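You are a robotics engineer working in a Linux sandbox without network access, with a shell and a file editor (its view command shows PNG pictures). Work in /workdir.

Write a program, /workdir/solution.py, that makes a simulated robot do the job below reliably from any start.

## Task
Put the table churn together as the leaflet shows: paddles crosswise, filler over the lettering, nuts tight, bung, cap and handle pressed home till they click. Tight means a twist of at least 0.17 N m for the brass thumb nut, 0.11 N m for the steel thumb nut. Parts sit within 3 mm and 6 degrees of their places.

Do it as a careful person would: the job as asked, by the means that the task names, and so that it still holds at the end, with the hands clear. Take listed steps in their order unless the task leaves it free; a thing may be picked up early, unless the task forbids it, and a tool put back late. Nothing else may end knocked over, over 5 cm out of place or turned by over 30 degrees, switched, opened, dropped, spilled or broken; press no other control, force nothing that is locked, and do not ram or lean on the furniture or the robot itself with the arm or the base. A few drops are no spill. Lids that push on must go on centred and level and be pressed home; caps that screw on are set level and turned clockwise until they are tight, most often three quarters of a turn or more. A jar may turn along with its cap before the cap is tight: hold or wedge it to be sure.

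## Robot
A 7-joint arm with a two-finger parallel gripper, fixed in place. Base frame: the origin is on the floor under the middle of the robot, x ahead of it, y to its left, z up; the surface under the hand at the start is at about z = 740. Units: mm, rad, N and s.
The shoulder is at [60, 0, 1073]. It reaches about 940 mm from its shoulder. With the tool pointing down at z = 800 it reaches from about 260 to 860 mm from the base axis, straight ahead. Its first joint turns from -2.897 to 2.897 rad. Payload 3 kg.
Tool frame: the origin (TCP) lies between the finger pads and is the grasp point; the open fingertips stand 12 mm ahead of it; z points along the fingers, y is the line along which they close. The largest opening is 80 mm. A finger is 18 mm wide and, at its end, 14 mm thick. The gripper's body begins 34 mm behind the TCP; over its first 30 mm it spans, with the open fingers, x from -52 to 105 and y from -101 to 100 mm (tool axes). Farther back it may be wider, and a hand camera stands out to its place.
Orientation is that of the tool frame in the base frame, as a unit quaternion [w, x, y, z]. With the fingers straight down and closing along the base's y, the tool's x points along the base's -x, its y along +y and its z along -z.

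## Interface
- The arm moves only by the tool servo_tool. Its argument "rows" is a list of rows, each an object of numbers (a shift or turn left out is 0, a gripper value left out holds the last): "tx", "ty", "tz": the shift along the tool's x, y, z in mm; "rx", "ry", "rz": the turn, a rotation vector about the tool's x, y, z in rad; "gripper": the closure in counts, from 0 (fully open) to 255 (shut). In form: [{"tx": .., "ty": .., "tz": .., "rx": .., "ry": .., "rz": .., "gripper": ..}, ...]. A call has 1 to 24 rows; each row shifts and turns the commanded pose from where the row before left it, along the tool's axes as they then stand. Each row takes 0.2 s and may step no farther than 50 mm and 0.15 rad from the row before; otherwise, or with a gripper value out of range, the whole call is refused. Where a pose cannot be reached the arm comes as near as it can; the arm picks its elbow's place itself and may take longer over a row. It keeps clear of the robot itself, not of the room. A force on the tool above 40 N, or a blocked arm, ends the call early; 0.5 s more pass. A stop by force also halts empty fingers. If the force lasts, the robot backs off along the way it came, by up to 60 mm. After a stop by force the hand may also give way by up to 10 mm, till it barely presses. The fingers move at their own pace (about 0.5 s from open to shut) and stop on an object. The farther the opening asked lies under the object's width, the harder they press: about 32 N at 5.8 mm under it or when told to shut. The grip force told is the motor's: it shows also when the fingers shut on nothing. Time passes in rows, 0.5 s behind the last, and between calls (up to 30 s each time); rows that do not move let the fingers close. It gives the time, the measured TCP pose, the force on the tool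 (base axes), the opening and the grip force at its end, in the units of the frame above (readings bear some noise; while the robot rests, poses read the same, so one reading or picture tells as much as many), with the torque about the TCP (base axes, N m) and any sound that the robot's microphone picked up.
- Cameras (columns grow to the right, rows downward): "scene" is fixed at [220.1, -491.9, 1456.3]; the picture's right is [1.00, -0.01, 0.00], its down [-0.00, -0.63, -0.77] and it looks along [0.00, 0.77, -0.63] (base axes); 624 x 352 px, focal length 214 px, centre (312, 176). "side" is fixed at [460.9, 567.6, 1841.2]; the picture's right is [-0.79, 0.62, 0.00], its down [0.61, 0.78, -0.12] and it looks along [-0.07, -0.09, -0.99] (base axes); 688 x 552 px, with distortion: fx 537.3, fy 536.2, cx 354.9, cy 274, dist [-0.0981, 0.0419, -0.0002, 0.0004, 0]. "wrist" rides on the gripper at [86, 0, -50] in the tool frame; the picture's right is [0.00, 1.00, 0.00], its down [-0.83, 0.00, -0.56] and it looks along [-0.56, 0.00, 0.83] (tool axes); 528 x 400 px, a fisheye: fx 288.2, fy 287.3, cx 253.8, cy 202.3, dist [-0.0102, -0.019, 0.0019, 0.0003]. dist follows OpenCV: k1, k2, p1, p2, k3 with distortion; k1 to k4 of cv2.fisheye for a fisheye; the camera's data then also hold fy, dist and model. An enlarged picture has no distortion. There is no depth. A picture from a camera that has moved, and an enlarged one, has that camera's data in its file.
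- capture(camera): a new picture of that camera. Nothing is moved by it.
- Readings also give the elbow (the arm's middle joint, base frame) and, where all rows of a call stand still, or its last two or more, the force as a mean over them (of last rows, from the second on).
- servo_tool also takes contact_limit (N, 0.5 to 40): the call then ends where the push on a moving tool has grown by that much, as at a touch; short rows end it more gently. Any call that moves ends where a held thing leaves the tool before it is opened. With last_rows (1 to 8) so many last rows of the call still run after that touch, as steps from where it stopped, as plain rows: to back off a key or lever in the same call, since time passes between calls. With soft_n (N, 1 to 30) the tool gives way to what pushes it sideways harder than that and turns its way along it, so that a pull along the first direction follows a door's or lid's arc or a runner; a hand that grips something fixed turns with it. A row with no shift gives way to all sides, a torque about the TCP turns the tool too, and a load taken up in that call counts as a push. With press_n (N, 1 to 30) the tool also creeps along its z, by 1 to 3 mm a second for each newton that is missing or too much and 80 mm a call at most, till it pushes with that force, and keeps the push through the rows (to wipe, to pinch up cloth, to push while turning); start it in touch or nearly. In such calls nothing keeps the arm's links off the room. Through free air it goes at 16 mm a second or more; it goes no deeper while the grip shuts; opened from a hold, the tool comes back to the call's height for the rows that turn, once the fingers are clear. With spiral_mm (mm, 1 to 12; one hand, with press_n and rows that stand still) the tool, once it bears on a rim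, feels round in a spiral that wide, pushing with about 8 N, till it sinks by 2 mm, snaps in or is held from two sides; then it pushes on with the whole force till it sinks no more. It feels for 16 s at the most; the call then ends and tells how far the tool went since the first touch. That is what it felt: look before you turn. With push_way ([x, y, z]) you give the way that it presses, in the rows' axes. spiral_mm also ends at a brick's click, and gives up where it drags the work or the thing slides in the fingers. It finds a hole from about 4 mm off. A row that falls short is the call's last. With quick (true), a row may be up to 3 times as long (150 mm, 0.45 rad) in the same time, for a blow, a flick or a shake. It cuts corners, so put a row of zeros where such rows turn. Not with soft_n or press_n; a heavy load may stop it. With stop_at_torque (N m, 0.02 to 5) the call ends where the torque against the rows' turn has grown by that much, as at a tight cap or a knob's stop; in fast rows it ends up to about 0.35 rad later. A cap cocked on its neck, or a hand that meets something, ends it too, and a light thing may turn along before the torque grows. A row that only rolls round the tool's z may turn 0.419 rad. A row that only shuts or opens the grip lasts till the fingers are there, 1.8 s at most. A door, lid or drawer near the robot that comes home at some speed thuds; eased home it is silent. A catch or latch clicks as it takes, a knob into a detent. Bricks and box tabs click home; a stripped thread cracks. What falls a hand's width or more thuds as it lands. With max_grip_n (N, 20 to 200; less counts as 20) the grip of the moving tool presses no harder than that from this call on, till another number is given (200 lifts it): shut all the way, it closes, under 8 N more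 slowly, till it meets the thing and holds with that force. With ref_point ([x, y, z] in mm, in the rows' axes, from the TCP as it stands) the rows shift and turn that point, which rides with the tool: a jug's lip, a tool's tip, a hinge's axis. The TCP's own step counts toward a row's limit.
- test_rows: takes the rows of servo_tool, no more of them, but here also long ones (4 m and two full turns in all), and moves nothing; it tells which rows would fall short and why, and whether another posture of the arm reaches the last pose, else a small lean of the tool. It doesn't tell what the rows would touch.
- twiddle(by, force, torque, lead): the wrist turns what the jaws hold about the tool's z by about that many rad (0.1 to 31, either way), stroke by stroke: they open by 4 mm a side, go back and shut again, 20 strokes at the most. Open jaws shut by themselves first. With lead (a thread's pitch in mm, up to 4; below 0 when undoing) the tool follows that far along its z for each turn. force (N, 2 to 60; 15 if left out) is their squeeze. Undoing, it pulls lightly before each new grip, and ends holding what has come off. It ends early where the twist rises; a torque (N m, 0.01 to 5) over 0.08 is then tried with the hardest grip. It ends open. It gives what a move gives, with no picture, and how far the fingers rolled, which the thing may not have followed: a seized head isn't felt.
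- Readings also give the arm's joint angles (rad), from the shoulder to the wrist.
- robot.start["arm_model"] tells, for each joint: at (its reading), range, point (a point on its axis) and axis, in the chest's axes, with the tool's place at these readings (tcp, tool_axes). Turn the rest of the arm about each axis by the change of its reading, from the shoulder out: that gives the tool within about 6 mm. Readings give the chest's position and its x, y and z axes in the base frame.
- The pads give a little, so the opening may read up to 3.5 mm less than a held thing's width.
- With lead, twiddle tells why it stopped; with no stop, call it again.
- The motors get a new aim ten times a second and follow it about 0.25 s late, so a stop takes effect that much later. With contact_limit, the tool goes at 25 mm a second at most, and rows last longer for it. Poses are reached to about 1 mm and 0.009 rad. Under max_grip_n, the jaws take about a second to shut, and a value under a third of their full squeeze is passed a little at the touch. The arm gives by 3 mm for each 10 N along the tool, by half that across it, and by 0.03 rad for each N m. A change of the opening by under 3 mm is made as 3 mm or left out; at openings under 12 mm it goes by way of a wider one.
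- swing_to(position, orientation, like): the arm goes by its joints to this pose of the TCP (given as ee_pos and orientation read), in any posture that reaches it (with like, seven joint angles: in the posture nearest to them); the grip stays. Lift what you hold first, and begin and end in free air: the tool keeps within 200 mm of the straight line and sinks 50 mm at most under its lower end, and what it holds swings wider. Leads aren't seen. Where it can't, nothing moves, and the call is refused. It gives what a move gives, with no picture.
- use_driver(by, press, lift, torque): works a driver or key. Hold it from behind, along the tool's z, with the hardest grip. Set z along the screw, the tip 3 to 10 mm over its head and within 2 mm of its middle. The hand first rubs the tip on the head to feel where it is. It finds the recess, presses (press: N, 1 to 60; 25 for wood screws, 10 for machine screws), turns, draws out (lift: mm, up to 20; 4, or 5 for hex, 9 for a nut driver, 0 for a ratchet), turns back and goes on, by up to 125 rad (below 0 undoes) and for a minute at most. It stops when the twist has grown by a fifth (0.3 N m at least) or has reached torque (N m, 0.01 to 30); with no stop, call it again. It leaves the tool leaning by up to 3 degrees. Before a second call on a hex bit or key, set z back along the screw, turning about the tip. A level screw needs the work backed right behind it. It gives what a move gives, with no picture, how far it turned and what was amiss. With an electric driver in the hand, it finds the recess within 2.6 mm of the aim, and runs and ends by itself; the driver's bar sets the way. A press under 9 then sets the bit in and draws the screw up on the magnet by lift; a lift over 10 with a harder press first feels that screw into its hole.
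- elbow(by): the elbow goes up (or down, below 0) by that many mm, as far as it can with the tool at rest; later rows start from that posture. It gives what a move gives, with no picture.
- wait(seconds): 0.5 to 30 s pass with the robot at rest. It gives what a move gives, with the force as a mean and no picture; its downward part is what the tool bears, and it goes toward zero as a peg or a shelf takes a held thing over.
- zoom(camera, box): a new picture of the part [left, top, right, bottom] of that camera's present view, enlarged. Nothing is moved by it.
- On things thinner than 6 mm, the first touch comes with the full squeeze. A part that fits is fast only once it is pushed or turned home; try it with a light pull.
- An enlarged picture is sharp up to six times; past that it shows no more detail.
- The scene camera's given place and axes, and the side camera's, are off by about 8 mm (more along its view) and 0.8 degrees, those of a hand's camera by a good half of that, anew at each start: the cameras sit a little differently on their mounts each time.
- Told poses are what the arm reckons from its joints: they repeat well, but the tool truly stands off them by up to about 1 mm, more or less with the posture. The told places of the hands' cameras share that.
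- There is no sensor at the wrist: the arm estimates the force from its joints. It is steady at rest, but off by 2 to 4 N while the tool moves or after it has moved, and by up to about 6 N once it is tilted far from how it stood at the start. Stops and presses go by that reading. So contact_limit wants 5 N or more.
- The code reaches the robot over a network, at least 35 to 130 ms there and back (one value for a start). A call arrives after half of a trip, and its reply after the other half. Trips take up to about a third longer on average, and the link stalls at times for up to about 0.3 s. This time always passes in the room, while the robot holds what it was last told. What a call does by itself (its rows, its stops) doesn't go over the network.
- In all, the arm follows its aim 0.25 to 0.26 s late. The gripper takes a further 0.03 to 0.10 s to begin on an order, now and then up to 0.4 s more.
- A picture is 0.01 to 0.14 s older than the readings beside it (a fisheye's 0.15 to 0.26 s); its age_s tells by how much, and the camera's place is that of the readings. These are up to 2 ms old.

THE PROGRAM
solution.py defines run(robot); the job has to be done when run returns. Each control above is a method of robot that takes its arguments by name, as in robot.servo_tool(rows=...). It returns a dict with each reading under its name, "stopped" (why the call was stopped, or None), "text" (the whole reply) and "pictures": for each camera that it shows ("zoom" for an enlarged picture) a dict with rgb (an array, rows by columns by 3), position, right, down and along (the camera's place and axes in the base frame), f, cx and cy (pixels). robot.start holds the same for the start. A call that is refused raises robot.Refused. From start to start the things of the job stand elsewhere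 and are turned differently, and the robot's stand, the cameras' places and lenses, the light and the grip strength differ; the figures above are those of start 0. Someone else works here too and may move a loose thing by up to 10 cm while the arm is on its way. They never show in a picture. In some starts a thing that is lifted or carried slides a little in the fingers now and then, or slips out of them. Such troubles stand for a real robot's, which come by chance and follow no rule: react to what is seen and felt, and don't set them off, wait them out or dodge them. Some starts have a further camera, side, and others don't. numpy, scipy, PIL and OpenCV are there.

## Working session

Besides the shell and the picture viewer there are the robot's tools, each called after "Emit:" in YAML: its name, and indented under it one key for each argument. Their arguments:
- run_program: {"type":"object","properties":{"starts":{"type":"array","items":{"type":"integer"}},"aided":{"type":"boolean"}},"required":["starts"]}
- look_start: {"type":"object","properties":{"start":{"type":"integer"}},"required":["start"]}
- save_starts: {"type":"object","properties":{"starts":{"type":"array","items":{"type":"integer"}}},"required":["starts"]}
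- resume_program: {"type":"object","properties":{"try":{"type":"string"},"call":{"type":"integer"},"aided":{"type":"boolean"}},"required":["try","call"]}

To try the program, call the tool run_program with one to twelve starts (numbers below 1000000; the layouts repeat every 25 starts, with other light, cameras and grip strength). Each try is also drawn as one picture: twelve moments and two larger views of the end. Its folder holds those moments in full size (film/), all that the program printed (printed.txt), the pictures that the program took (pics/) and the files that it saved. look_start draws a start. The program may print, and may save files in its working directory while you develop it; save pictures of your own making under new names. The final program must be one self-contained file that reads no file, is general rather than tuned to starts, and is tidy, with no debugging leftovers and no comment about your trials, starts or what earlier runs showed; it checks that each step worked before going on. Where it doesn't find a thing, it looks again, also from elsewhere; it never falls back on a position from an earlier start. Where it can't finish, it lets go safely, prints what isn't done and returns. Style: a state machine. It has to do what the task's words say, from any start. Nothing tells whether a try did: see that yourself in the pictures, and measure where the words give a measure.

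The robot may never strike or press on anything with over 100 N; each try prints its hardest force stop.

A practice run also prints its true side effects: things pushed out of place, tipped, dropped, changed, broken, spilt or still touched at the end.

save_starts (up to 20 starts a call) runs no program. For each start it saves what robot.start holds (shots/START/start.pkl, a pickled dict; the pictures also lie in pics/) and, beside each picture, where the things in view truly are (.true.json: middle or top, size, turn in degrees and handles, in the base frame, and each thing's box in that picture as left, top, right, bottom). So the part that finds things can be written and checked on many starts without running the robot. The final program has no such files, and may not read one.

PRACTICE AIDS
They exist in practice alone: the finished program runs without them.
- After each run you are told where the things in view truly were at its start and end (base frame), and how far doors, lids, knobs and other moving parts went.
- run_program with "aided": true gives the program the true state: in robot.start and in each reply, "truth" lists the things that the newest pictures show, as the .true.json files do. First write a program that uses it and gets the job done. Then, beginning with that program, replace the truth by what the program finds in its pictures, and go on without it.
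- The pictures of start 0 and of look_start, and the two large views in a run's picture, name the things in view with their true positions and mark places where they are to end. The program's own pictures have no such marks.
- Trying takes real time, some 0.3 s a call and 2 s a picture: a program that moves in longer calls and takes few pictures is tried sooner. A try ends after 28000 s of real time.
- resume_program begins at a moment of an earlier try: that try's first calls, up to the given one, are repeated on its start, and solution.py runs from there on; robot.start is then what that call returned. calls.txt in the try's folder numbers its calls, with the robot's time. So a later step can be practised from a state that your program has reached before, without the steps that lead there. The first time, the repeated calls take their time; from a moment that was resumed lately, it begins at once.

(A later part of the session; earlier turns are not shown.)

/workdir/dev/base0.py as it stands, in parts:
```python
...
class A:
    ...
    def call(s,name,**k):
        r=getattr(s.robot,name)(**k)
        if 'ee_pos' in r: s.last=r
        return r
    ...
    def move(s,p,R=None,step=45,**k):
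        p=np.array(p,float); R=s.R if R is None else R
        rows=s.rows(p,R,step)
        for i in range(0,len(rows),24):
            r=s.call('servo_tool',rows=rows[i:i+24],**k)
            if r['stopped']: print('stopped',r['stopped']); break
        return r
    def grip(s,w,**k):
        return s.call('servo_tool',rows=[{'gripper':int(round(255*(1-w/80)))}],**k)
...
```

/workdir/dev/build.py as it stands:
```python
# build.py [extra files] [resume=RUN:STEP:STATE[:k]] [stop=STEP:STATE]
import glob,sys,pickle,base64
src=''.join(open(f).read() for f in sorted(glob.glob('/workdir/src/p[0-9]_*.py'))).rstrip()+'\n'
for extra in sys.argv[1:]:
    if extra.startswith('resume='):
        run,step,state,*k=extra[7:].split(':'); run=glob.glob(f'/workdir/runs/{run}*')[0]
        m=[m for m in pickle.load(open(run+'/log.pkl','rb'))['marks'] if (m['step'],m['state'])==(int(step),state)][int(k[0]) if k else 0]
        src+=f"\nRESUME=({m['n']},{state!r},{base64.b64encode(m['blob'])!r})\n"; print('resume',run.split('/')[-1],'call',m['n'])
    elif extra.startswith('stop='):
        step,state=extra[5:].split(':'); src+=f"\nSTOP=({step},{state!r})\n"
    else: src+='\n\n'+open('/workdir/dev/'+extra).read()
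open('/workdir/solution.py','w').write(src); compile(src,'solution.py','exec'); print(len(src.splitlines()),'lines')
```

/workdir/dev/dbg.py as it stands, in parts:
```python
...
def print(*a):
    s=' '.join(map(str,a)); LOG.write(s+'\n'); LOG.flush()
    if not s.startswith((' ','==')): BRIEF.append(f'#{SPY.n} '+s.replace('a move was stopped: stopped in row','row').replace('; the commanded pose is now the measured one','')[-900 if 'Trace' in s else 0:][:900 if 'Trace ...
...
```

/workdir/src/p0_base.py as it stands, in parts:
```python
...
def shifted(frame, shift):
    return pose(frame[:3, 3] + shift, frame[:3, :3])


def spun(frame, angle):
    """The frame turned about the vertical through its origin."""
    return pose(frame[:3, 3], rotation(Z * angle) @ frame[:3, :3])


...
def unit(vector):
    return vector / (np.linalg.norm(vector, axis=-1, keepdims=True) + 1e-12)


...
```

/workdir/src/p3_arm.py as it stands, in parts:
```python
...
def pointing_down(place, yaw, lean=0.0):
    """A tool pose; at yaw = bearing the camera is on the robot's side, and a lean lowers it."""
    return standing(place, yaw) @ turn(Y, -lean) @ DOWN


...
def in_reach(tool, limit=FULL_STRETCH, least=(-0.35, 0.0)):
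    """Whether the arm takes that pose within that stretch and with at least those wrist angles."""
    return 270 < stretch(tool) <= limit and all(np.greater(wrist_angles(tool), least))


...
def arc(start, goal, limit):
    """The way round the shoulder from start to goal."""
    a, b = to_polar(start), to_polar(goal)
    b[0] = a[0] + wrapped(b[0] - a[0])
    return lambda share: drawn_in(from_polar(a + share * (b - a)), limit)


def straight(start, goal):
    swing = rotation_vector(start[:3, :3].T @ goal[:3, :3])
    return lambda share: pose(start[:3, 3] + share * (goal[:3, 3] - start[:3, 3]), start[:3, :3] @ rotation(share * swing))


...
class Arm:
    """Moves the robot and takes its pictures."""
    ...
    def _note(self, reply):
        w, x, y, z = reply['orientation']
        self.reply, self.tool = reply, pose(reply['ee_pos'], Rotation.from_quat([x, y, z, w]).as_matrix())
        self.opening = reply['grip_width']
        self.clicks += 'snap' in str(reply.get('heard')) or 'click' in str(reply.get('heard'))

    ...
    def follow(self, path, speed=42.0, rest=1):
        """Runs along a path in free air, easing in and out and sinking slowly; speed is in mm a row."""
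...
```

Emit:
resume_program:
  try: "043_start114"
  call: 422
  aided: true

```text
start 114: the program ran to its end; ended at 1407 s after 87 calls; force stops 0; side effects: none; picture: runs/047_start114/film.png
truly, at the start (base frame, mm): churn crock middle [614.0, 395.0, 804.0], turned -119.0 degrees; churn spindle middle [502.0, 584.0, 821.0], turned 4.0 degrees; churn paddle middle [447.0, 493.0, 752.0], turned 109.0 degrees; churn paddle middle [254.0, 508.0, 752.0], turned 60.0 degrees; paddle collar middle [451.0, 657.0, 747.0], turned 106.0 degrees; churn lid middle [808.0, 217.0, 767.0], turned -52.0 degrees; churn pinion middle [395.0, 290.0, 750.0], turned 0.0 degrees; crank wheel middle [632.0, 168.0, 760.0], turned 106.0 degrees; brass thumb nut middle [485.0, 712.0, 747.0], turned 104.0 degrees; brass thumb nut middle [512.0, 282.0, 747.0], turned -2.0 degrees; spindle cap middle [412.0, 439.0, 748.0], turned -169.0 degrees; steel thumb nut middle [689.0, 107.0, 746.0], turned -92.0 degrees; crank handle middle [428.0, 224.0, 750.0], turned 91.0 degrees; filler bung middle [669.0, 260.0, 752.0], turned 147.0 degrees
truly, at the end (base frame, mm): churn crock middle [611.0, 395.0, 804.0], turned -122.0 degrees; churn spindle middle [612.0, 395.0, 824.0], turned -32.0 degrees; churn lid middle [611.0, 394.0, 867.0], turned -122.0 degrees; churn pinion middle [395.0, 290.0, 750.0], turned 0.0 degrees; crank wheel middle [632.0, 168.0, 760.0], turned 106.0 degrees; brass thumb nut middle [652.0, 461.0, 859.0], turned 114.0 degrees; brass thumb nut middle [570.0, 329.0, 859.0], turned 45.0 degrees; spindle cap middle [412.0, 439.0, 748.0], turned -169.0 degrees; steel thumb nut middle [689.0, 107.0, 746.0], turned -92.0 degrees;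 crank handle middle [428.0, 224.0, 750.0], turned 91.0 degrees; filler bung middle [669.0, 260.0, 752.0], turned 147.0 degrees; table churn leaflet middle [771.0, 570.0, 873.0], turned -39.0 degrees; spindle holder middle [503.0, 587.0, 749.0], turned -11.0 degrees
35 n 2  rose to the torque asked for | nut 860.0 -138.0 lid [611.0, 394.0, 867.0] -122.0
h1.6 tq0.17 from 876.6 z 876.7 Fz -0.1 roll 1.344 n 2  rose to the torque asked for | nut 859.0 165.0 lid [611.0, 394.0, 867.0] -122.0
h1.6 tq0.17 from 877.1 z 877.2 Fz -0.6 roll 0.035 n 2  rose to the torque asked for | nut 859.0 164.0 lid [611.0, 394.0, 867.0] -122.0
h1.6 tq0.196 from 877.3 z 876.6 Fz -1.1 roll 0.192 n 2  rose to the torque asked for | nut 859.0 161.0 lid [611.0, 394.0, 867.0] -122.0
h1.6 tq0.196 from 876.7 z 876.4 Fz -0.8 roll 0.559 n 2  rose to the torque asked for | nut 859.0 135.0 lid [611.0, 394.0, 867.0] -122.0
h0.9 tq0.196 from 875.7 z 875.6 Fz -1.3 roll 0.035 n 2  rose to the torque asked for | nut 859.0 134.0 lid [611.0, 394.0, 867.0] -122.0
h0.9 tq0.196 from 876.0 z 875.8 Fz -0.6 roll 0.698 n 2  rose to the torque asked for | nut 859.0 103.0 lid [611.0, 394.0, 867.0] -122.0
h0.9 tq0.247 from 876.7 z 876.7 Fz -0.1 roll 1.902 n 2  - | nut 859.0 76.0 lid [611.0, 394.0, 867.0] -122.0
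h0.9 tq0.247 from 877.0 z 876.7 Fz 0.1 roll 1.902 n 2  - | nut 859.0 76.0 lid [611.0, 394.0, 867.0] -122.0
h0.9 tq0.247 from 876.5 z 876.6 Fz -0.9 roll 1.902 n 3  - | nut 859.0 74.0 lid [610.0, 394.0, 867.0] -122.0
h0.9 tq0.3 from 876.7 z 877.5 Fz 0.0 roll 1.902 n 2  - | nut 859.0 73.0 lid [610.0, 394.0, 867.0] -122.0
h0.9 tq0.3 from 876.0 z 875.3 Fz -0.5 roll 1.902 n 2  - | nut 859.0 45.0 lid [610.0, 394.0, 867.0] -122.0
felt z 874.1 Fz 0.1 roll None n None  as far along as the tool got | nut 859.0 114.0 lid [610.0, 394.0, 867.0] -122.0
h1.6 tq0.17 from 875.0 z 876.0 Fz -1.1 roll 0.035 n 2  rose to the torque asked for | nut 859.0 114.0 lid [610.0, 394.0, 867.0] -122.0
h0.9 tq0.17 from 875.0 z 875.5 Fz -1.2 roll 0.035 n 2  rose to the torque asked for | nut 859.0 114.0 lid [610.0, 394.0, 867.0] -122.0
h1.6 tq0.196 from 875.3 z 875.9 Fz -0.1 roll 0.035 n 2  rose to the torque asked for | nut 859.0 114.0 lid [611.0, 394.0, 867.0] -122.0
h0.9 tq0.196 from 875.2 z 875.2 Fz -0.3 roll 1.902 n 3  - | nut 859.0 114.0 lid [611.0, 394.0, 867.0] -122.0
h0.9 tq0.247 from 875.1 z 874.9 Fz 0.1 roll 1.902 n 3  - | nut 859.0 114.0 lid [611.0, 394.0, 867.0] -122.0
h0.9 tq0.247 from 874.8 z 874.8 Fz 0.4 roll 1.902 n 2  - | nut 859.0 114.0 lid [611.0, 394.0, 867.0] -122.0
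h0.9 tq0.3 from 874.9 z 874.8 Fz -0.3 roll 1.902 n 2  - | nut 859.0 114.0 lid [611.0, 394.0, 867.0] -122.0
h0.9 tq0.3 from 874.6 z 874.6 Fz -0.7 roll 1.902 n 2  - | nut 859.0 114.0 lid [611.0, 394.0, 867.0] -122.0
```

```bash
cd /workdir; cat runs/047_start114/printed.txt | cut -c1-220 | head -12; ls dev/*.py | head -0; grep -l "twiddle" runs/*/printed.txt runs/*/log.txt 2>/dev/null | head -50
```

```text
{'name': 'brass thumb nut', 'centre': [570.0, 328.0, 860.0], 'size': [22.0, 22.0, 14.0], 'yaw': -16.0, 'tilt': 0, 'foot_top_z': [853.0, 867.0]}
felt z 875.2 Fz -0.1 roll None n None  as far along as the tool got | nut 860.0 -16.0 lid [611.0, 394.0, 867.0] -122.0
h1.6 tq0.17 from 877.5 z 877.4 Fz 0.1 roll 0.698 n 2  rose to the torque asked for | nut 860.0 -46.0 lid [611.0, 394.0, 867.0] -122.0
h1.6 tq0.17 from 877.1 z 877.1 Fz 0.5 roll 1.082 n 4  rose to the torque asked for | nut 860.0 -106.0 lid [611.0, 394.0, 867.0] -121.0
h1.6 tq0.17 from 876.6 z 876.6 Fz -0.4 roll 0.681 n 2  rose to the torque asked for | nut 860.0 -135.0 lid [611.0, 394.0, 867.0] -122.0
h1.6 tq0.17 from 876.7 z 876.7 Fz 0.2 roll 0.035 n 2  rose to the torque asked for | nut 860.0 -138.0 lid [611.0, 394.0, 867.0] -122.0
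h1.6 tq0.17 from 876.6 z 876.7 Fz -0.1 roll 1.344 n 2  rose to the torque asked for | nut 859.0 165.0 lid [611.0, 394.0, 867.0] -122.0
h1.6 tq0.17 from 877.1 z 877.2 Fz -0.6 roll 0.035 n 2  rose to the torque asked for | nut 859.0 164.0 lid [611.0, 394.0, 867.0] -122.0
h1.6 tq0.196 from 877.3 z 876.6 Fz -1.1 roll 0.192 n 2  rose to the torque asked for | nut 859.0 161.0 lid [611.0, 394.0, 867.0] -122.0
h1.6 tq0.196 from 876.7 z 876.4 Fz -0.8 roll 0.559 n 2  rose to the torque asked for | nut 859.0 135.0 lid [611.0, 394.0, 867.0] -122.0
h0.9 tq0.196 from 875.7 z 875.6 Fz -1.3 roll 0.035 n 2  rose to the torque asked for | nut 859.0 134.0 lid [611.0, 394.0, 867.0] -122.0
h0.9 tq0.196 from 876.0 z 875.8 Fz -0.6 roll 0.698 n 2  rose to the torque asked for | nut 859.0 103.0 lid [611.0, 394.0, 867.0] -122.0
runs/017_start0/printed.txt
runs/018_start0/printed.txt
runs/019_start0/printed.txt
runs/021_start0/printed.txt
runs/023_start0/printed.txt
runs/026_start3/log.txt
runs/026_start6/log.txt
runs/028_start10/log.txt
runs/028_start15/log.txt
runs/028_start2/log.txt
runs/028_start7/log.txt
runs/028_start9/log.txt
runs/029_start10/log.txt
runs/029_start17/log.txt
runs/029_start18/log.txt
runs/029_start19/log.txt
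runs/029_start2/log.txt
runs/030_start18/log.txt
runs/030_start20/log.txt
runs/030_start21/log.txt
runs/030_start22/log.txt
runs/030_start23/log.txt
runs/030_start8/log.txt
runs/031_start5/log.txt
runs/032_start11/log.txt
runs/032_start12/log.txt
runs/032_start13/log.txt
runs/032_start16/log.txt
runs/032_start24/log.txt
runs/033_start14/log.txt
runs/034_start25/log.txt
runs/034_start26/log.txt
runs/034_start28/log.txt
runs/034_start29/log.txt
runs/034_start30/log.txt
runs/034_start39/log.txt
runs/035_start31/log.txt
runs/035_start32/log.txt
runs/035_start34/log.txt
runs/035_start40/log.txt
runs/035_start45/log.txt
runs/035_start64/log.txt
runs/036_start41/log.txt
runs/036_start42/log.txt
runs/036_start43/log.txt
runs/036_start44/log.txt
runs/036_start46/log.txt
runs/036_start47/log.txt
runs/038_start56/log.txt
runs/038_start57/log.txt
```

```bash
cd /workdir; cp dev/clean_v1.py solution.py; for r in 017 018 019 021 023; do echo == $r; grep -i "twiddle\|nut" runs/${r}_start0/printed.txt | cut -c1-260 | head -14; done
```

```text
== 017
   patch#309 A=14468 [673. 223.] ('churn lid', 4) [ 0.18  0.29 -0.17] lid=0.76/t0.0 steel nut=0.44/t0.0 2.8s
   patch#312 A=352 [653.  64.] ('steel thumb nut', 8) [ 0.04  0.02 -0.48] steel nut=0.56/t0.0 0.5s
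== pick [first brass nut] call 335
   fit#339 brass nut 0.57 [418.47 371.93 740.8 ] yaw 0.0 tilt 0.0 (0.2s)
== mount [first brass nut] call 343
   fit#348 brass nut 0.56 [440.62 546.25 883.73] yaw -80.3 tilt 0.8 (0.2s)
== secure [first brass nut] call 353
[('churn crock', [515.0, 509.0, 804.0], 175.0), ('brass thumb nut', [440.0, 517.0, 875.0], -18.0)]
{'stopped': None, 'text': 'would fall short: row 2 (row 2: the arm is stretched; short by 656.0 mm and 0.0 rad; no clear posture reaches the last pose from here)', 'would fall short': 'row 2 (row 2: the arm is stretched; short by 656.0 mm and 0.0 rad; no clear
{'stopped': None, 'text': 'every row is in reach', 'every row is in reach': '', 'truth': [{'name': 'churn crock', 'centre': [515.0, 509.0, 804.0], 'size': [176.0, 126.0, 128.0], 'yaw': 175.0, 'tilt': 0, 'foot_top_z': [740.0, 868.0]}, {'name': 'churn spindle', 
   #357 twiddle {'by': 1.0, 'force': 15, 'torque': 0.2, 'lead': 1.0}  p=[437.3, 517.0, 884.8] F=[-0.2, 0.2, -1.8] M=[0.03, -0.07, -0.01] w=35.4 {'fingers rolled': 0.995, 'strokes': 1} 
[('churn crock', [515.0, 509.0, 804.0], 175.0), ('brass thumb nut', [438.0, 516.0, 865.0], -74.0)]
   #359 twiddle {'by': 6.3, 'force': 15, 'torque': 0.2, 'lead': 1.0}  p=[437.2, 517.0, 884.8] F=[-0.1, 0.1, -1.8] M=[0.03, -0.05, -0.01] w=0.6 {'fingers rolled': 0.0, 'strokes': 0} the jaws are shut, and hold nothing
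[('churn crock', [515.0, 509.0, 804.0], 175.0), ('brass thumb nut', [438.0, 516.0, 865.0], -74.0)]
== 018
== secure [first brass nut] call 353
[('churn crock', [515.0, 509.0, 804.0], 175.0), ('brass thumb nut', [438.0, 516.0, 865.0], -17.0)]
   #356 twiddle {'by': 6.3, 'force': 15, 'torque': 0.25, 'lead': 1.0}  p=[437.3, 515.8, 874.5] F=[1.3, -1.2, -1.0] M=[0.02, 0.2, 0.09] w=35.1 {'fingers rolled': 6.301, 'strokes': 3} 
[('churn crock', [515.0, 509.0, 804.0], 175.0), ('brass thumb nut', [437.0, 516.0, 864.0], -15.0)]
   #358 twiddle {'by': 6.3, 'force': 15, 'torque': 0.25, 'lead': 1.0}  p=[436.6, 515.8, 874.4] F=[0.5, -0.5, 0.4] M=[0.07, 0.09, 0.14] w=34.8 {'fingers rolled': 6.301, 'strokes': 3} 
[('churn crock', [515.0, 509.0, 804.0], 175.0), ('brass thumb nut', [437.0, 516.0, 863.0], -8.0)]
   #361 twiddle {'by': 12.6, 'force': 15, 'torque': 0.25, 'lead': 0.1}  p=[435.6, 516.5, 872.4] F=[1.6, -0.2, -1.0] M=[0.08, 0.16, -0.03] w=0.0 {'fingers rolled': 1.169, 'strokes': 2} the grip shut on nothing
[('churn crock', [510.0, 526.0, 804.0], 160.0), ('brass thumb nut', [436.0, 552.0, 863.0], -52.0)]
first brass nut: end
== recover [first brass nut] call 362
== 019
== secure [first brass nut] call 353
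[('churn crock', [515.0, 509.0, 804.0], 175.0), ('brass thumb nut', [438.0, 516.0, 865.0], -17.0)]
   #357 twiddle {'by': 12.6, 'force': 15, 'torque': 0.25, 'lead': 0.05}  p=[436.9, 516.1, 871.4] F=[0.4, 0.5, 0.1] M=[-0.05, -0.01, -0.12] w=0.0 {'fingers rolled': 7.505, 'strokes': 3} the grip shut on nothing
[('churn crock', [509.0, 527.0, 804.0], 157.0), ('brass thumb nut', [437.0, 558.0, 864.0], -67.0)]
first brass nut: end
== recover [first brass nut] call 358
== 021
== recover [first brass nut] call 455
   #459 twiddle {'by': 0.6, 'force': 25, 'torque': 0.2, 'lead': 0.05}  p=[436.9, 515.6, 875.4] F=[1.7, 0.6, -2.0] M=[-0.18, 0.14, 0.01] w=33.9 {'fingers rolled': 0.035, 'strokes': 2} the twist at the wrist rose to the torque asked for
   #463 twiddle {'by': 0.6, 'force': 40, 'torque': 0.2, 'lead': 0.05}  p=[437.1, 515.6, 875.0] F=[-0.1, 1.0, -0.6] M=[-0.11, -0.01, 0.15] w=34.5 {'fingers rolled': 0.017, 'strokes': 2} the twist at the wrist rose to the torque asked for
   #467 twiddle {'by': 0.6, 'force': 60, 'torque': 0.3, 'lead': 0.05}  p=[437.1, 515.5, 875.0] F=[1.8, -0.1, 0.2] M=[-0.09, 0.15, -0.11] w=34.5 {'fingers rolled': 0.035, 'strokes': 2} the twist at the wrist rose to the torque asked for
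== 023
== pick [first brass nut] call 340 t=656 wall=111
   fit#344 brass nut 0.59 [418.53 371.77 741.24] yaw -0.0 tilt 0.0 (0.2s)
== mount [first brass nut] call 348 t=671 wall=122
   fit#353 brass nut 0.56 [440.67 546.24 882.86] yaw -80.5 tilt 1.0 (0.2s)
== secure [first brass nut] call 359 t=690 wall=149
== check [first brass nut] call 400 t=979 wall=626
   fit#403 brass nut 0.45 [435.78 515.86 852.94] yaw -80.5 tilt 1.4 (0.3s)
== pick [second brass nut] call 405 t=986 wall=632
   fit#409 brass nut 0.58 [329.45 536.06 741.4 ] yaw 0.0 tilt 0.0 (0.2s)
== mount [second brass nut] call 413 t=1001 wall=645
   fit#420 brass nut 0.54 [589.05 472.49 885.31] yaw -140.3 tilt 0.6 (0.2s)
== secure [second brass nut] call 427 t=1027 wall=690
   #473 twiddle {'by': 2.0, 'force': 25.0, 'torque': 0.23, 'lead': 0.05}  p=[592.5, 500.4, 874.6] F=[-0.2, 0.8, -1.0] M=[-0.05, -0.12, 0.07] w=34.5 {'fingers rolled': 0.855, 'strokes': 2} the twist at the wrist rose to the torque asked for
   #487 twiddle {'by': 2.0, 'force': 25.0, 'torque': 0.23, 'lead': 0.05}  p=[435.3, 515.9, 876.0] F=[1.1, -1.8, -0.6] M=[0.12, -0.01, -0.01] w=34.5 {'fingers rolled': 0.192, 'strokes': 2} the twist at the wrist rose to the torque asked for
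```

```bash
cd /workdir; for f in runs/03[4-9]_*/log.txt; do echo -n "$(dirname $f | cut -c6-): "; grep "twiddle" $f | grep -v "0.126\|0.159" | sed -E "s/.*#([0-9]+) twiddle.*'torque': (0\.[0-9]{1,3}).*p=\[[^,]*, [^,]*, ([0-9.]+)\].*rolled': ([0-9.]+), 'strokes': ([0-9]+).*/\1:\2 z\3 r\4 n\5 |/" | tr '\n' ' ' | cut -c1-240; echo; done
```

```text
034_start25: 406:0.195 z875.7 r0.209 n2 | 408:0.246 z875.0 r0.035 n2 | 426:0.195 z875.9 r0.035 n2 | 428:0.246 z875.7 r0.384 n2 | 

034_start26: 407:0.195 z874.8 r0.209 n2 | 409:0.246 z874.8 r1.1 n3 | 427:0.195 z876.2 r1.571 n4 | 429:0.246 z876.4 r0.035 n2 | 

034_start28: 382:0.195 z875.5 r0.384 n2 | 384:0.246 z875.7 r0.035 n2 | 404:0.195 z875.1 r0.384 n2 | 406:0.246 z875.6 r0.035 n2 | 

034_start29: 366:0.195 z876.2 r0.209 n2 | 386:0.195 z875.9 r0.297 n2 | 

034_start30: 565:0.195 z875.4 r0.384 n2 | 579:0.195 z875.8 r0.192 n2 | 

034_start39: 372:0.195 z875.9 r0.192 n2 | 374:0.246 z876.1 r0.384 n2 | 392:0.195 z875.7 r0.035 n2 | 

035_start31: 396:0.195 z875.6 r0.035 n2 | 415:0.195 z875.8 r1.606 n3 | 

035_start32: 395:0.195 z875.1 r0.384 n2 | 416:0.195 z876.1 r0.209 n2 | 418:0.246 z876.1 r0.314 n2 | 

035_start34: 368:0.195 z874.7 r0.384 n2 | 389:0.195 z875.1 r0.559 n2 | 

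035_start40: 394:0.195 z875.9 r0.209 n2 | 396:0.246 z875.0 r0.367 n2 | 411:0.195 z875.3 r0.384 n2 | 

035_start45: 363:0.195 z875.4 r1.763 n3 | 366:0.246 z875.8 r0.035 n2 | 383:0.195 z876.1 r1.588 n3 | 385:0.246 z875.8 r0.384 n2 | 

035_start64: 372:0.195 z875.7 r1.588 n3 | 374:0.246 z875.7 r0.035 n2 | 394:0.195 z875.9 r0.035 n2 | 396:0.246 z876.6 r0.192 n2 | 

036_start41: 354:0.195 z875.3 r1.414 n3 | 356:0.246 z874.9 r0.384 n2 | 373:0.195 z875.7 r1.414 n3 | 375:0.246 z875.4 r0.384 n2 | 

036_start42: 533:0.195 z874.7 r0.768 n2 | 535:0.246 z874.7 r0.314 n2 | 554:0.195 z875.6 r0.017 n2 | 556:0.246 z875.7 r0.035 n2 | 

036_start43: 389:0.195 z874.7 r0.384 n2 | 391:0.246 z875.1 r0.192 n2 | 422:0.195 z875.5 r0.384 n2 | 

036_start44: 352:0.195 z875.0 r0.035 n2 | 371:0.195 z875.5 r1.414 n3 | 

036_start46: 404:0.195 z876.9 r0.96 n2 | 406:0.246 z876.8 r0.192 n2 | 425:0.195 z877.7 r0.035 n2 | 427:0.246 z877.5 r0.785 n3 | 

036_start47: 412:0.195 z874.5 r0.209 n2 | 431:0.195 z874.5 r1.588 n3 | 

037_start50: 
037_start51: 
037_start52: 
037_start53: 
037_start54: 
037_start55: 
038_start56: 356:0.195 z874.6 r0.489 n2 | 358:0.246 z875.0 r1.518 n4 | 375:0.195 z875.2 r1.588 n3 | 377:0.246 z875.8 r1.536 n4 | 

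038_start57: 448:0.195 z875.7 r0.559 n2 | 469:0.195 z875.0 r1.676 n4 | 

038_start58: 467:0.195 z874.5 r0.838 n2 | 490:0.195 z876.1 r0.506 n2 | 

038_start59: 421:0.195 z875.3 r1.082 n2 | 442:0.195 z876.1 r1.414 n3 | 

038_start60: 368:0.195 z874.1 r0.035 n2 | 370:0.246 z874.0 r0.035 n2 | 387:0.195 z875.4 r1.396 n3 | 389:0.246 z875.2 r0.035 n2 | 

038_start67: 504:0.195 z875.3 r0.838 n2 | 525:0.195 z875.7 r0.384 n2 | 

039_start51: 
039_start53: 
039_start55: 
039_start61: 
039_start62: 
039_start63: 
```

```bash
cd /workdir; cat > dev/r4.py <<'E'
def run(robot):
    arm=Arm.__new__(Arm); arm.robot=robot; arm.clicks=0; arm._note(robot.start)
    def truth():
        r=robot.capture(camera='wrist'); t=r['truth']; t=t if isinstance(t,list) else t['things']
        nut=min([x for x in t if 'brass' in x['name']],key=lambda x:np.linalg.norm(np.array(x['centre'])-arm.tool[:3,3]))
        return nut,[x for x in t if 'lid' in x['name']][0]
    def show(tag):
        r=arm.reply; nut,lid=truth()
        print(tag,'z',r['ee_pos'][2],'r',r.get('fingers rolled'),'n',r.get('strokes'),r.get('heard') or '',(r['stopped'] or '-')[-16:],'| nut',nut['centre'][2],nut['yaw'],lid['yaw'])
    nut,lid=truth()
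    first=np.array(nut['centre']); second=2*np.array(lid['centre'])-first; mid=np.array(lid['centre'])
    def goto(place):
        arm.move(shifted(arm.tool,(935-arm.tool[2,3])*Z),speed=8)
        p=place+1.5*unit((place-mid)*(1,1,0))
        opts=[pointing_down((*p[:2],935),np.radians(lid['yaw'])+a) for a in (0,np.pi)]
        entry=min([o for o in opts if in_reach(spun(o,0.3)) and in_reach(spun(o,-0.3))],key=awkwardness)
        arm.grip(32); arm.follow(arc(arm.tool,entry,712)); arm.move(entry); entry=shifted(entry,-66*Z); arm.move(entry,speed=8); show('entry'); return entry
    def tw(entry,by,tq,quiet=False):
        arm.follow(straight(arm.tool,spun(entry,by/2)))
        r=arm.call('twiddle',by=by,force=25.0,lead=0.05,**({'torque':tq} if tq else {}))
        if r['stopped'] or not quiet: show(f'by{by} tq{tq}')
        return r['stopped']
    entry=goto(second)
    for tq in (0.17,0.2,0.23,0.26,0.29):
        for k in range(4):
            if tw(entry,0.3,tq): break
    for k in range(8): tw(entry,-0.3,0.4,k<7)
    for tq in (None,0.05,0.08,0.11,0.14,0.17,0.2,0.23,0.26):
        for k in range(10):
            if tw(entry,0.3,tq,True): break
E
cd dev; python3 build.py r4.py
```

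```text
2181 lines
```

Emit:
resume_program:
  try: "043_start114"
  call: 422
  aided: true

```text
start 114: the program ran to its end; ended at 1565 s after 157 calls; force stops 0; side effects: none; picture: runs/048_start114/film.png
truly, at the start (base frame, mm): churn crock middle [614.0, 395.0, 804.0], turned -119.0 degrees; churn spindle middle [502.0, 584.0, 821.0], turned 4.0 degrees; churn paddle middle [447.0, 493.0, 752.0], turned 109.0 degrees; churn paddle middle [254.0, 508.0, 752.0], turned 60.0 degrees; paddle collar middle [451.0, 657.0, 747.0], turned 106.0 degrees; churn lid middle [808.0, 217.0, 767.0], turned -52.0 degrees; churn pinion middle [395.0, 290.0, 750.0], turned 0.0 degrees; crank wheel middle [632.0, 168.0, 760.0], turned 106.0 degrees; brass thumb nut middle [485.0, 712.0, 747.0], turned 104.0 degrees; brass thumb nut middle [512.0, 282.0, 747.0], turned -2.0 degrees; spindle cap middle [412.0, 439.0, 748.0], turned -169.0 degrees; steel thumb nut middle [689.0, 107.0, 746.0], turned -92.0 degrees; crank handle middle [428.0, 224.0, 750.0], turned 91.0 degrees; filler bung middle [669.0, 260.0, 752.0], turned 147.0 degrees
truly, at the end (base frame, mm): churn crock middle [612.0, 398.0, 804.0], turned -122.0 degrees; churn spindle middle [612.0, 398.0, 824.0], turned -32.0 degrees; churn paddle middle [612.0, 398.0, 820.0], turned -33.0 degrees; churn lid middle [612.0, 398.0, 867.0], turned -122.0 degrees; churn pinion middle [395.0, 290.0, 750.0], turned 0.0 degrees; crank wheel middle [632.0, 168.0, 760.0], turned 106.0 degrees; brass thumb nut middle [653.0, 464.0, 859.0], turned 108.0 degrees; spindle cap middle [412.0, 439.0, 748.0], turned -169.0 degrees; steel thumb nut middle [689.0, 107.0, 746.0], turned -92.0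 degrees; crank handle middle [428.0, 224.0, 750.0], turned 91.0 degrees; filler bung middle [669.0, 260.0, 752.0], turned 147.0 degrees; table churn leaflet middle [771.0, 570.0, 873.0], turned -39.0 degrees; spindle holder middle [503.0, 587.0, 749.0], turned -11.0 degrees
entry z 868.9 r None n None  - | nut 859.0 107.0 -122.0
by0.3 tq0.17 z 868.8 r 0.297 n 1  - | nut 859.0 106.0 -122.0
by0.3 tq0.17 z 869.7 r 0.297 n 2  - | nut 859.0 106.0 -121.0
by0.3 tq0.17 z 868.4 r 0.297 n 1  - | nut 859.0 106.0 -121.0
by0.3 tq0.17 z 869.8 r 0.297 n 1  - | nut 859.0 106.0 -121.0
by0.3 tq0.2 z 868.4 r 0.297 n 1  - | nut 859.0 106.0 -121.0
by0.3 tq0.2 z 868.9 r 0.297 n 1  - | nut 859.0 106.0 -122.0
by0.3 tq0.2 z 869.2 r 0.297 n 1  - | nut 859.0 106.0 -122.0
by0.3 tq0.2 z 868.5 r 0.297 n 1  - | nut 859.0 106.0 -122.0
by0.3 tq0.23 z 869.5 r 0.297 n 1  - | nut 859.0 106.0 -121.0
by0.3 tq0.23 z 869.4 r 0.297 n 1  - | nut 859.0 105.0 -122.0
by0.3 tq0.23 z 868.9 r 0.297 n 1  - | nut 859.0 105.0 -122.0
by0.3 tq0.23 z 869.1 r 0.297 n 1  - | nut 859.0 105.0 -122.0
by0.3 tq0.26 z 868.7 r 0.297 n 1  - | nut 859.0 105.0 -122.0
by0.3 tq0.26 z 869.3 r 0.297 n 1  - | nut 859.0 105.0 -122.0
by0.3 tq0.26 z 868.7 r 0.297 n 1  - | nut 859.0 105.0 -121.0
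by0.3 tq0.26 z 869.5 r 0.297 n 1  - | nut 859.0 105.0 -122.0
by0.3 tq0.29 z 869.1 r 0.297 n 1  - | nut 859.0 104.0 -122.0
by0.3 tq0.29 z 869.5 r 0.297 n 1  - | nut 859.0 104.0 -122.0
by0.3 tq0.29 z 868.6 r 0.297 n 1  - | nut 859.0 104.0 -122.0
by0.3 tq0.29 z 869.1 r 0.297 n 1  - | nut 859.0 104.0 -122.0
by-0.3 tq0.4 z 869.0 r -0.297 n 1  - | nut 859.0 158.0 -122.0
by0.3 tq0.05 z 869.7 r 0.0 n 2  torque asked for | nut 859.0 110.0 -121.0
by0.3 tq0.08 z 868.8 r 0.0 n 2  torque asked for | nut 859.0 110.0 -122.0
by0.3 tq0.11 z 868.9 r 0.0 n 2  torque asked for | nut 859.0 110.0 -122.0
by0.3 tq0.14 z 869.2 r 0.017 n 2  torque asked for | nut 859.0 109.0 -122.0
by0.3 tq0.17 z 869.2 r 0.035 n 2  torque asked for | nut 859.0 109.0 -122.0
by0.3 tq0.2 z 869.2 r 0.017 n 2  torque asked for | nut 859.0 109.0 -122.0
by0.3 tq0.23 z 869.6 r 0.035 n 2  torque asked for | nut 859.0 110.0 -122.0
```

```bash
cd /workdir; cp dev/clean_v1.py solution.py; python3 - <<'E'
import glob,re,numpy as np
res={}
for f in sorted(glob.glob('runs/03[0-9]_*/log.txt')):
    step=None;k=0
    for l in open(f):
        m=re.match(r'== (\w+) \[(.*?)\]',l)
        if m: state,step,k=m[1],m[2],0
        m=re.match(r'\s+check (brass nut|steel nut) \[(.*?)\]',l)
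        if m and state=='check': res.setdefault((step,k),[]).append([float(v) for v in m[2].split()]); k+=1
for k,v in res.items():
    v=np.array(v); print(k,len(v),v.mean(0).round(2),v.std(0).round(2),np.sort(v[:,2]).round(1))
import sys
for d in sorted(glob.glob('runs/04[013]_*')):
    c=[l.split() for l in open(d+'/calls.txt') if l.split() and l.split()[0].isdigit()]
    g=[];last=-99
    for i,x in enumerate(c):
        if x[-1]=='twiddle':
            n=int(x[0]); dt=float(x[1])-float(c[i-1][1])
            if n-last>3: g.append([])
            g[-1].append(round(dt,1)); last=n
    print(d[-3:],g[:-1])
E
```

```text
('first brass nut', 0) 38 [-0.1   0.05  1.19] [0.58 0.67 0.3 ] [0.6 0.6 0.7 0.7 0.8 0.9 0.9 0.9 0.9 1.  1.  1.  1.1 1.1 1.1 1.2 1.2 1.2
 1.2 1.2 1.2 1.2 1.2 1.3 1.3 1.4 1.4 1.4 1.4 1.5 1.5 1.5 1.5 1.6 1.6 1.6
 1.6 1.7]
('second brass nut', 0) 37 [0.08 0.06 0.22] [0.64 0.62 0.43] [-0.4 -0.4 -0.3 -0.3 -0.3 -0.2 -0.2 -0.1 -0.1 -0.1 -0.  -0.  -0.   0.
  0.   0.1  0.1  0.2  0.2  0.2  0.2  0.2  0.2  0.3  0.4  0.4  0.4  0.4
  0.4  0.5  0.5  0.6  0.8  0.8  0.9  1.3  1.4]
('second brass nut', 1) 37 [0.07 0.13 0.34] [0.63 0.69 0.44] [-0.6 -0.5 -0.3 -0.2 -0.2 -0.2 -0.   0.   0.   0.   0.1  0.2  0.2  0.2
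  0.2  0.2  0.3  0.3  0.3  0.4  0.4  0.4  0.4  0.5  0.5  0.5  0.6  0.6
  0.6  0.7  0.7  0.7  0.8  1.   1.1  1.3  1.4]
('steel nut', 0) 24 [ 0.08 -0.05 -0.38] [0.29 0.25 0.41] [-1.1 -1.1 -1.1 -0.8 -0.8 -0.7 -0.7 -0.7 -0.5 -0.5 -0.4 -0.4 -0.3 -0.2
 -0.2 -0.1 -0.1 -0.1 -0.   0.   0.   0.   0.3  0.3]
100 [[7.8, 8.0, 7.8, 12.8, 18.8], [7.8, 8.0, 9.0, 8.6, 11.5, 17.3]]
101 [[7.2, 7.5, 7.7, 11.4, 12.0], [7.4, 8.6, 16.4, 10.6]]
102 [[7.5, 7.8, 8.1, 11.8, 12.7], [7.5, 7.5, 9.3, 11.5, 11.3]]
103 [[7.5], [7.5, 7.5, 12.3, 11.4], [7.5, 8.4, 9.3, 12.3, 12.7]]
104 [[7.8, 7.8, 8.1, 11.4, 25.1], [7.5, 8.4, 9.9, 12.5, 12.2]]
105 [[7.7, 7.8, 7.5, 13.8, 9.3], [7.5, 8.0, 9.8, 12.8, 16.4]]
106 [[7.6, 7.6, 7.5, 7.6, 7.5, 14.6, 31.4], [8.2, 8.7, 10.0, 11.3, 11.3]]
107 [[7.9, 8.1, 7.8, 13.5, 17.4], [7.8, 8.4, 9.9, 12.2, 18.6]]
108 [[7.5, 7.5, 7.5, 22.8, 16.6], [7.5, 8.1, 10.8, 11.0, 9.3]]
109 [[7.5, 7.5, 7.5, 7.5, 7.5, 14.3, 15.8], [7.5, 8.3, 8.7, 11.0, 16.3]]
110 [[7.5, 7.5, 7.5, 13.1, 16.5], [7.5, 7.5, 9.3, 11.9, 9.3]]
111 [[8.1, 7.5, 7.6, 12.8, 13.6], [7.5, 8.8, 10.0, 12.2, 10.0]]
112 [[7.5, 7.8, 7.9, 13.1, 11.8], [7.6, 8.3, 16.5, 12.5]]
113 [[7.5, 7.5, 7.5, 14.9, 9.3], [7.4, 7.4, 9.3, 12.8, 8.6]]
114 [[7.9, 7.6, 7.5, 11.9, 17.0], [14.4, 9.3]]
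115 [[16.4, 7.6, 7.6, 12.6, 12.4], [7.9, 8.5, 9.3, 13.4, 11.9]]
116 [[7.4, 7.5, 7.7, 11.4, 25.4], [12.2, 17.4]]
117 [[7.6, 7.6, 7.9, 16.0, 9.8], [7.6, 8.5, 9.7, 11.4, 13.3]]
```

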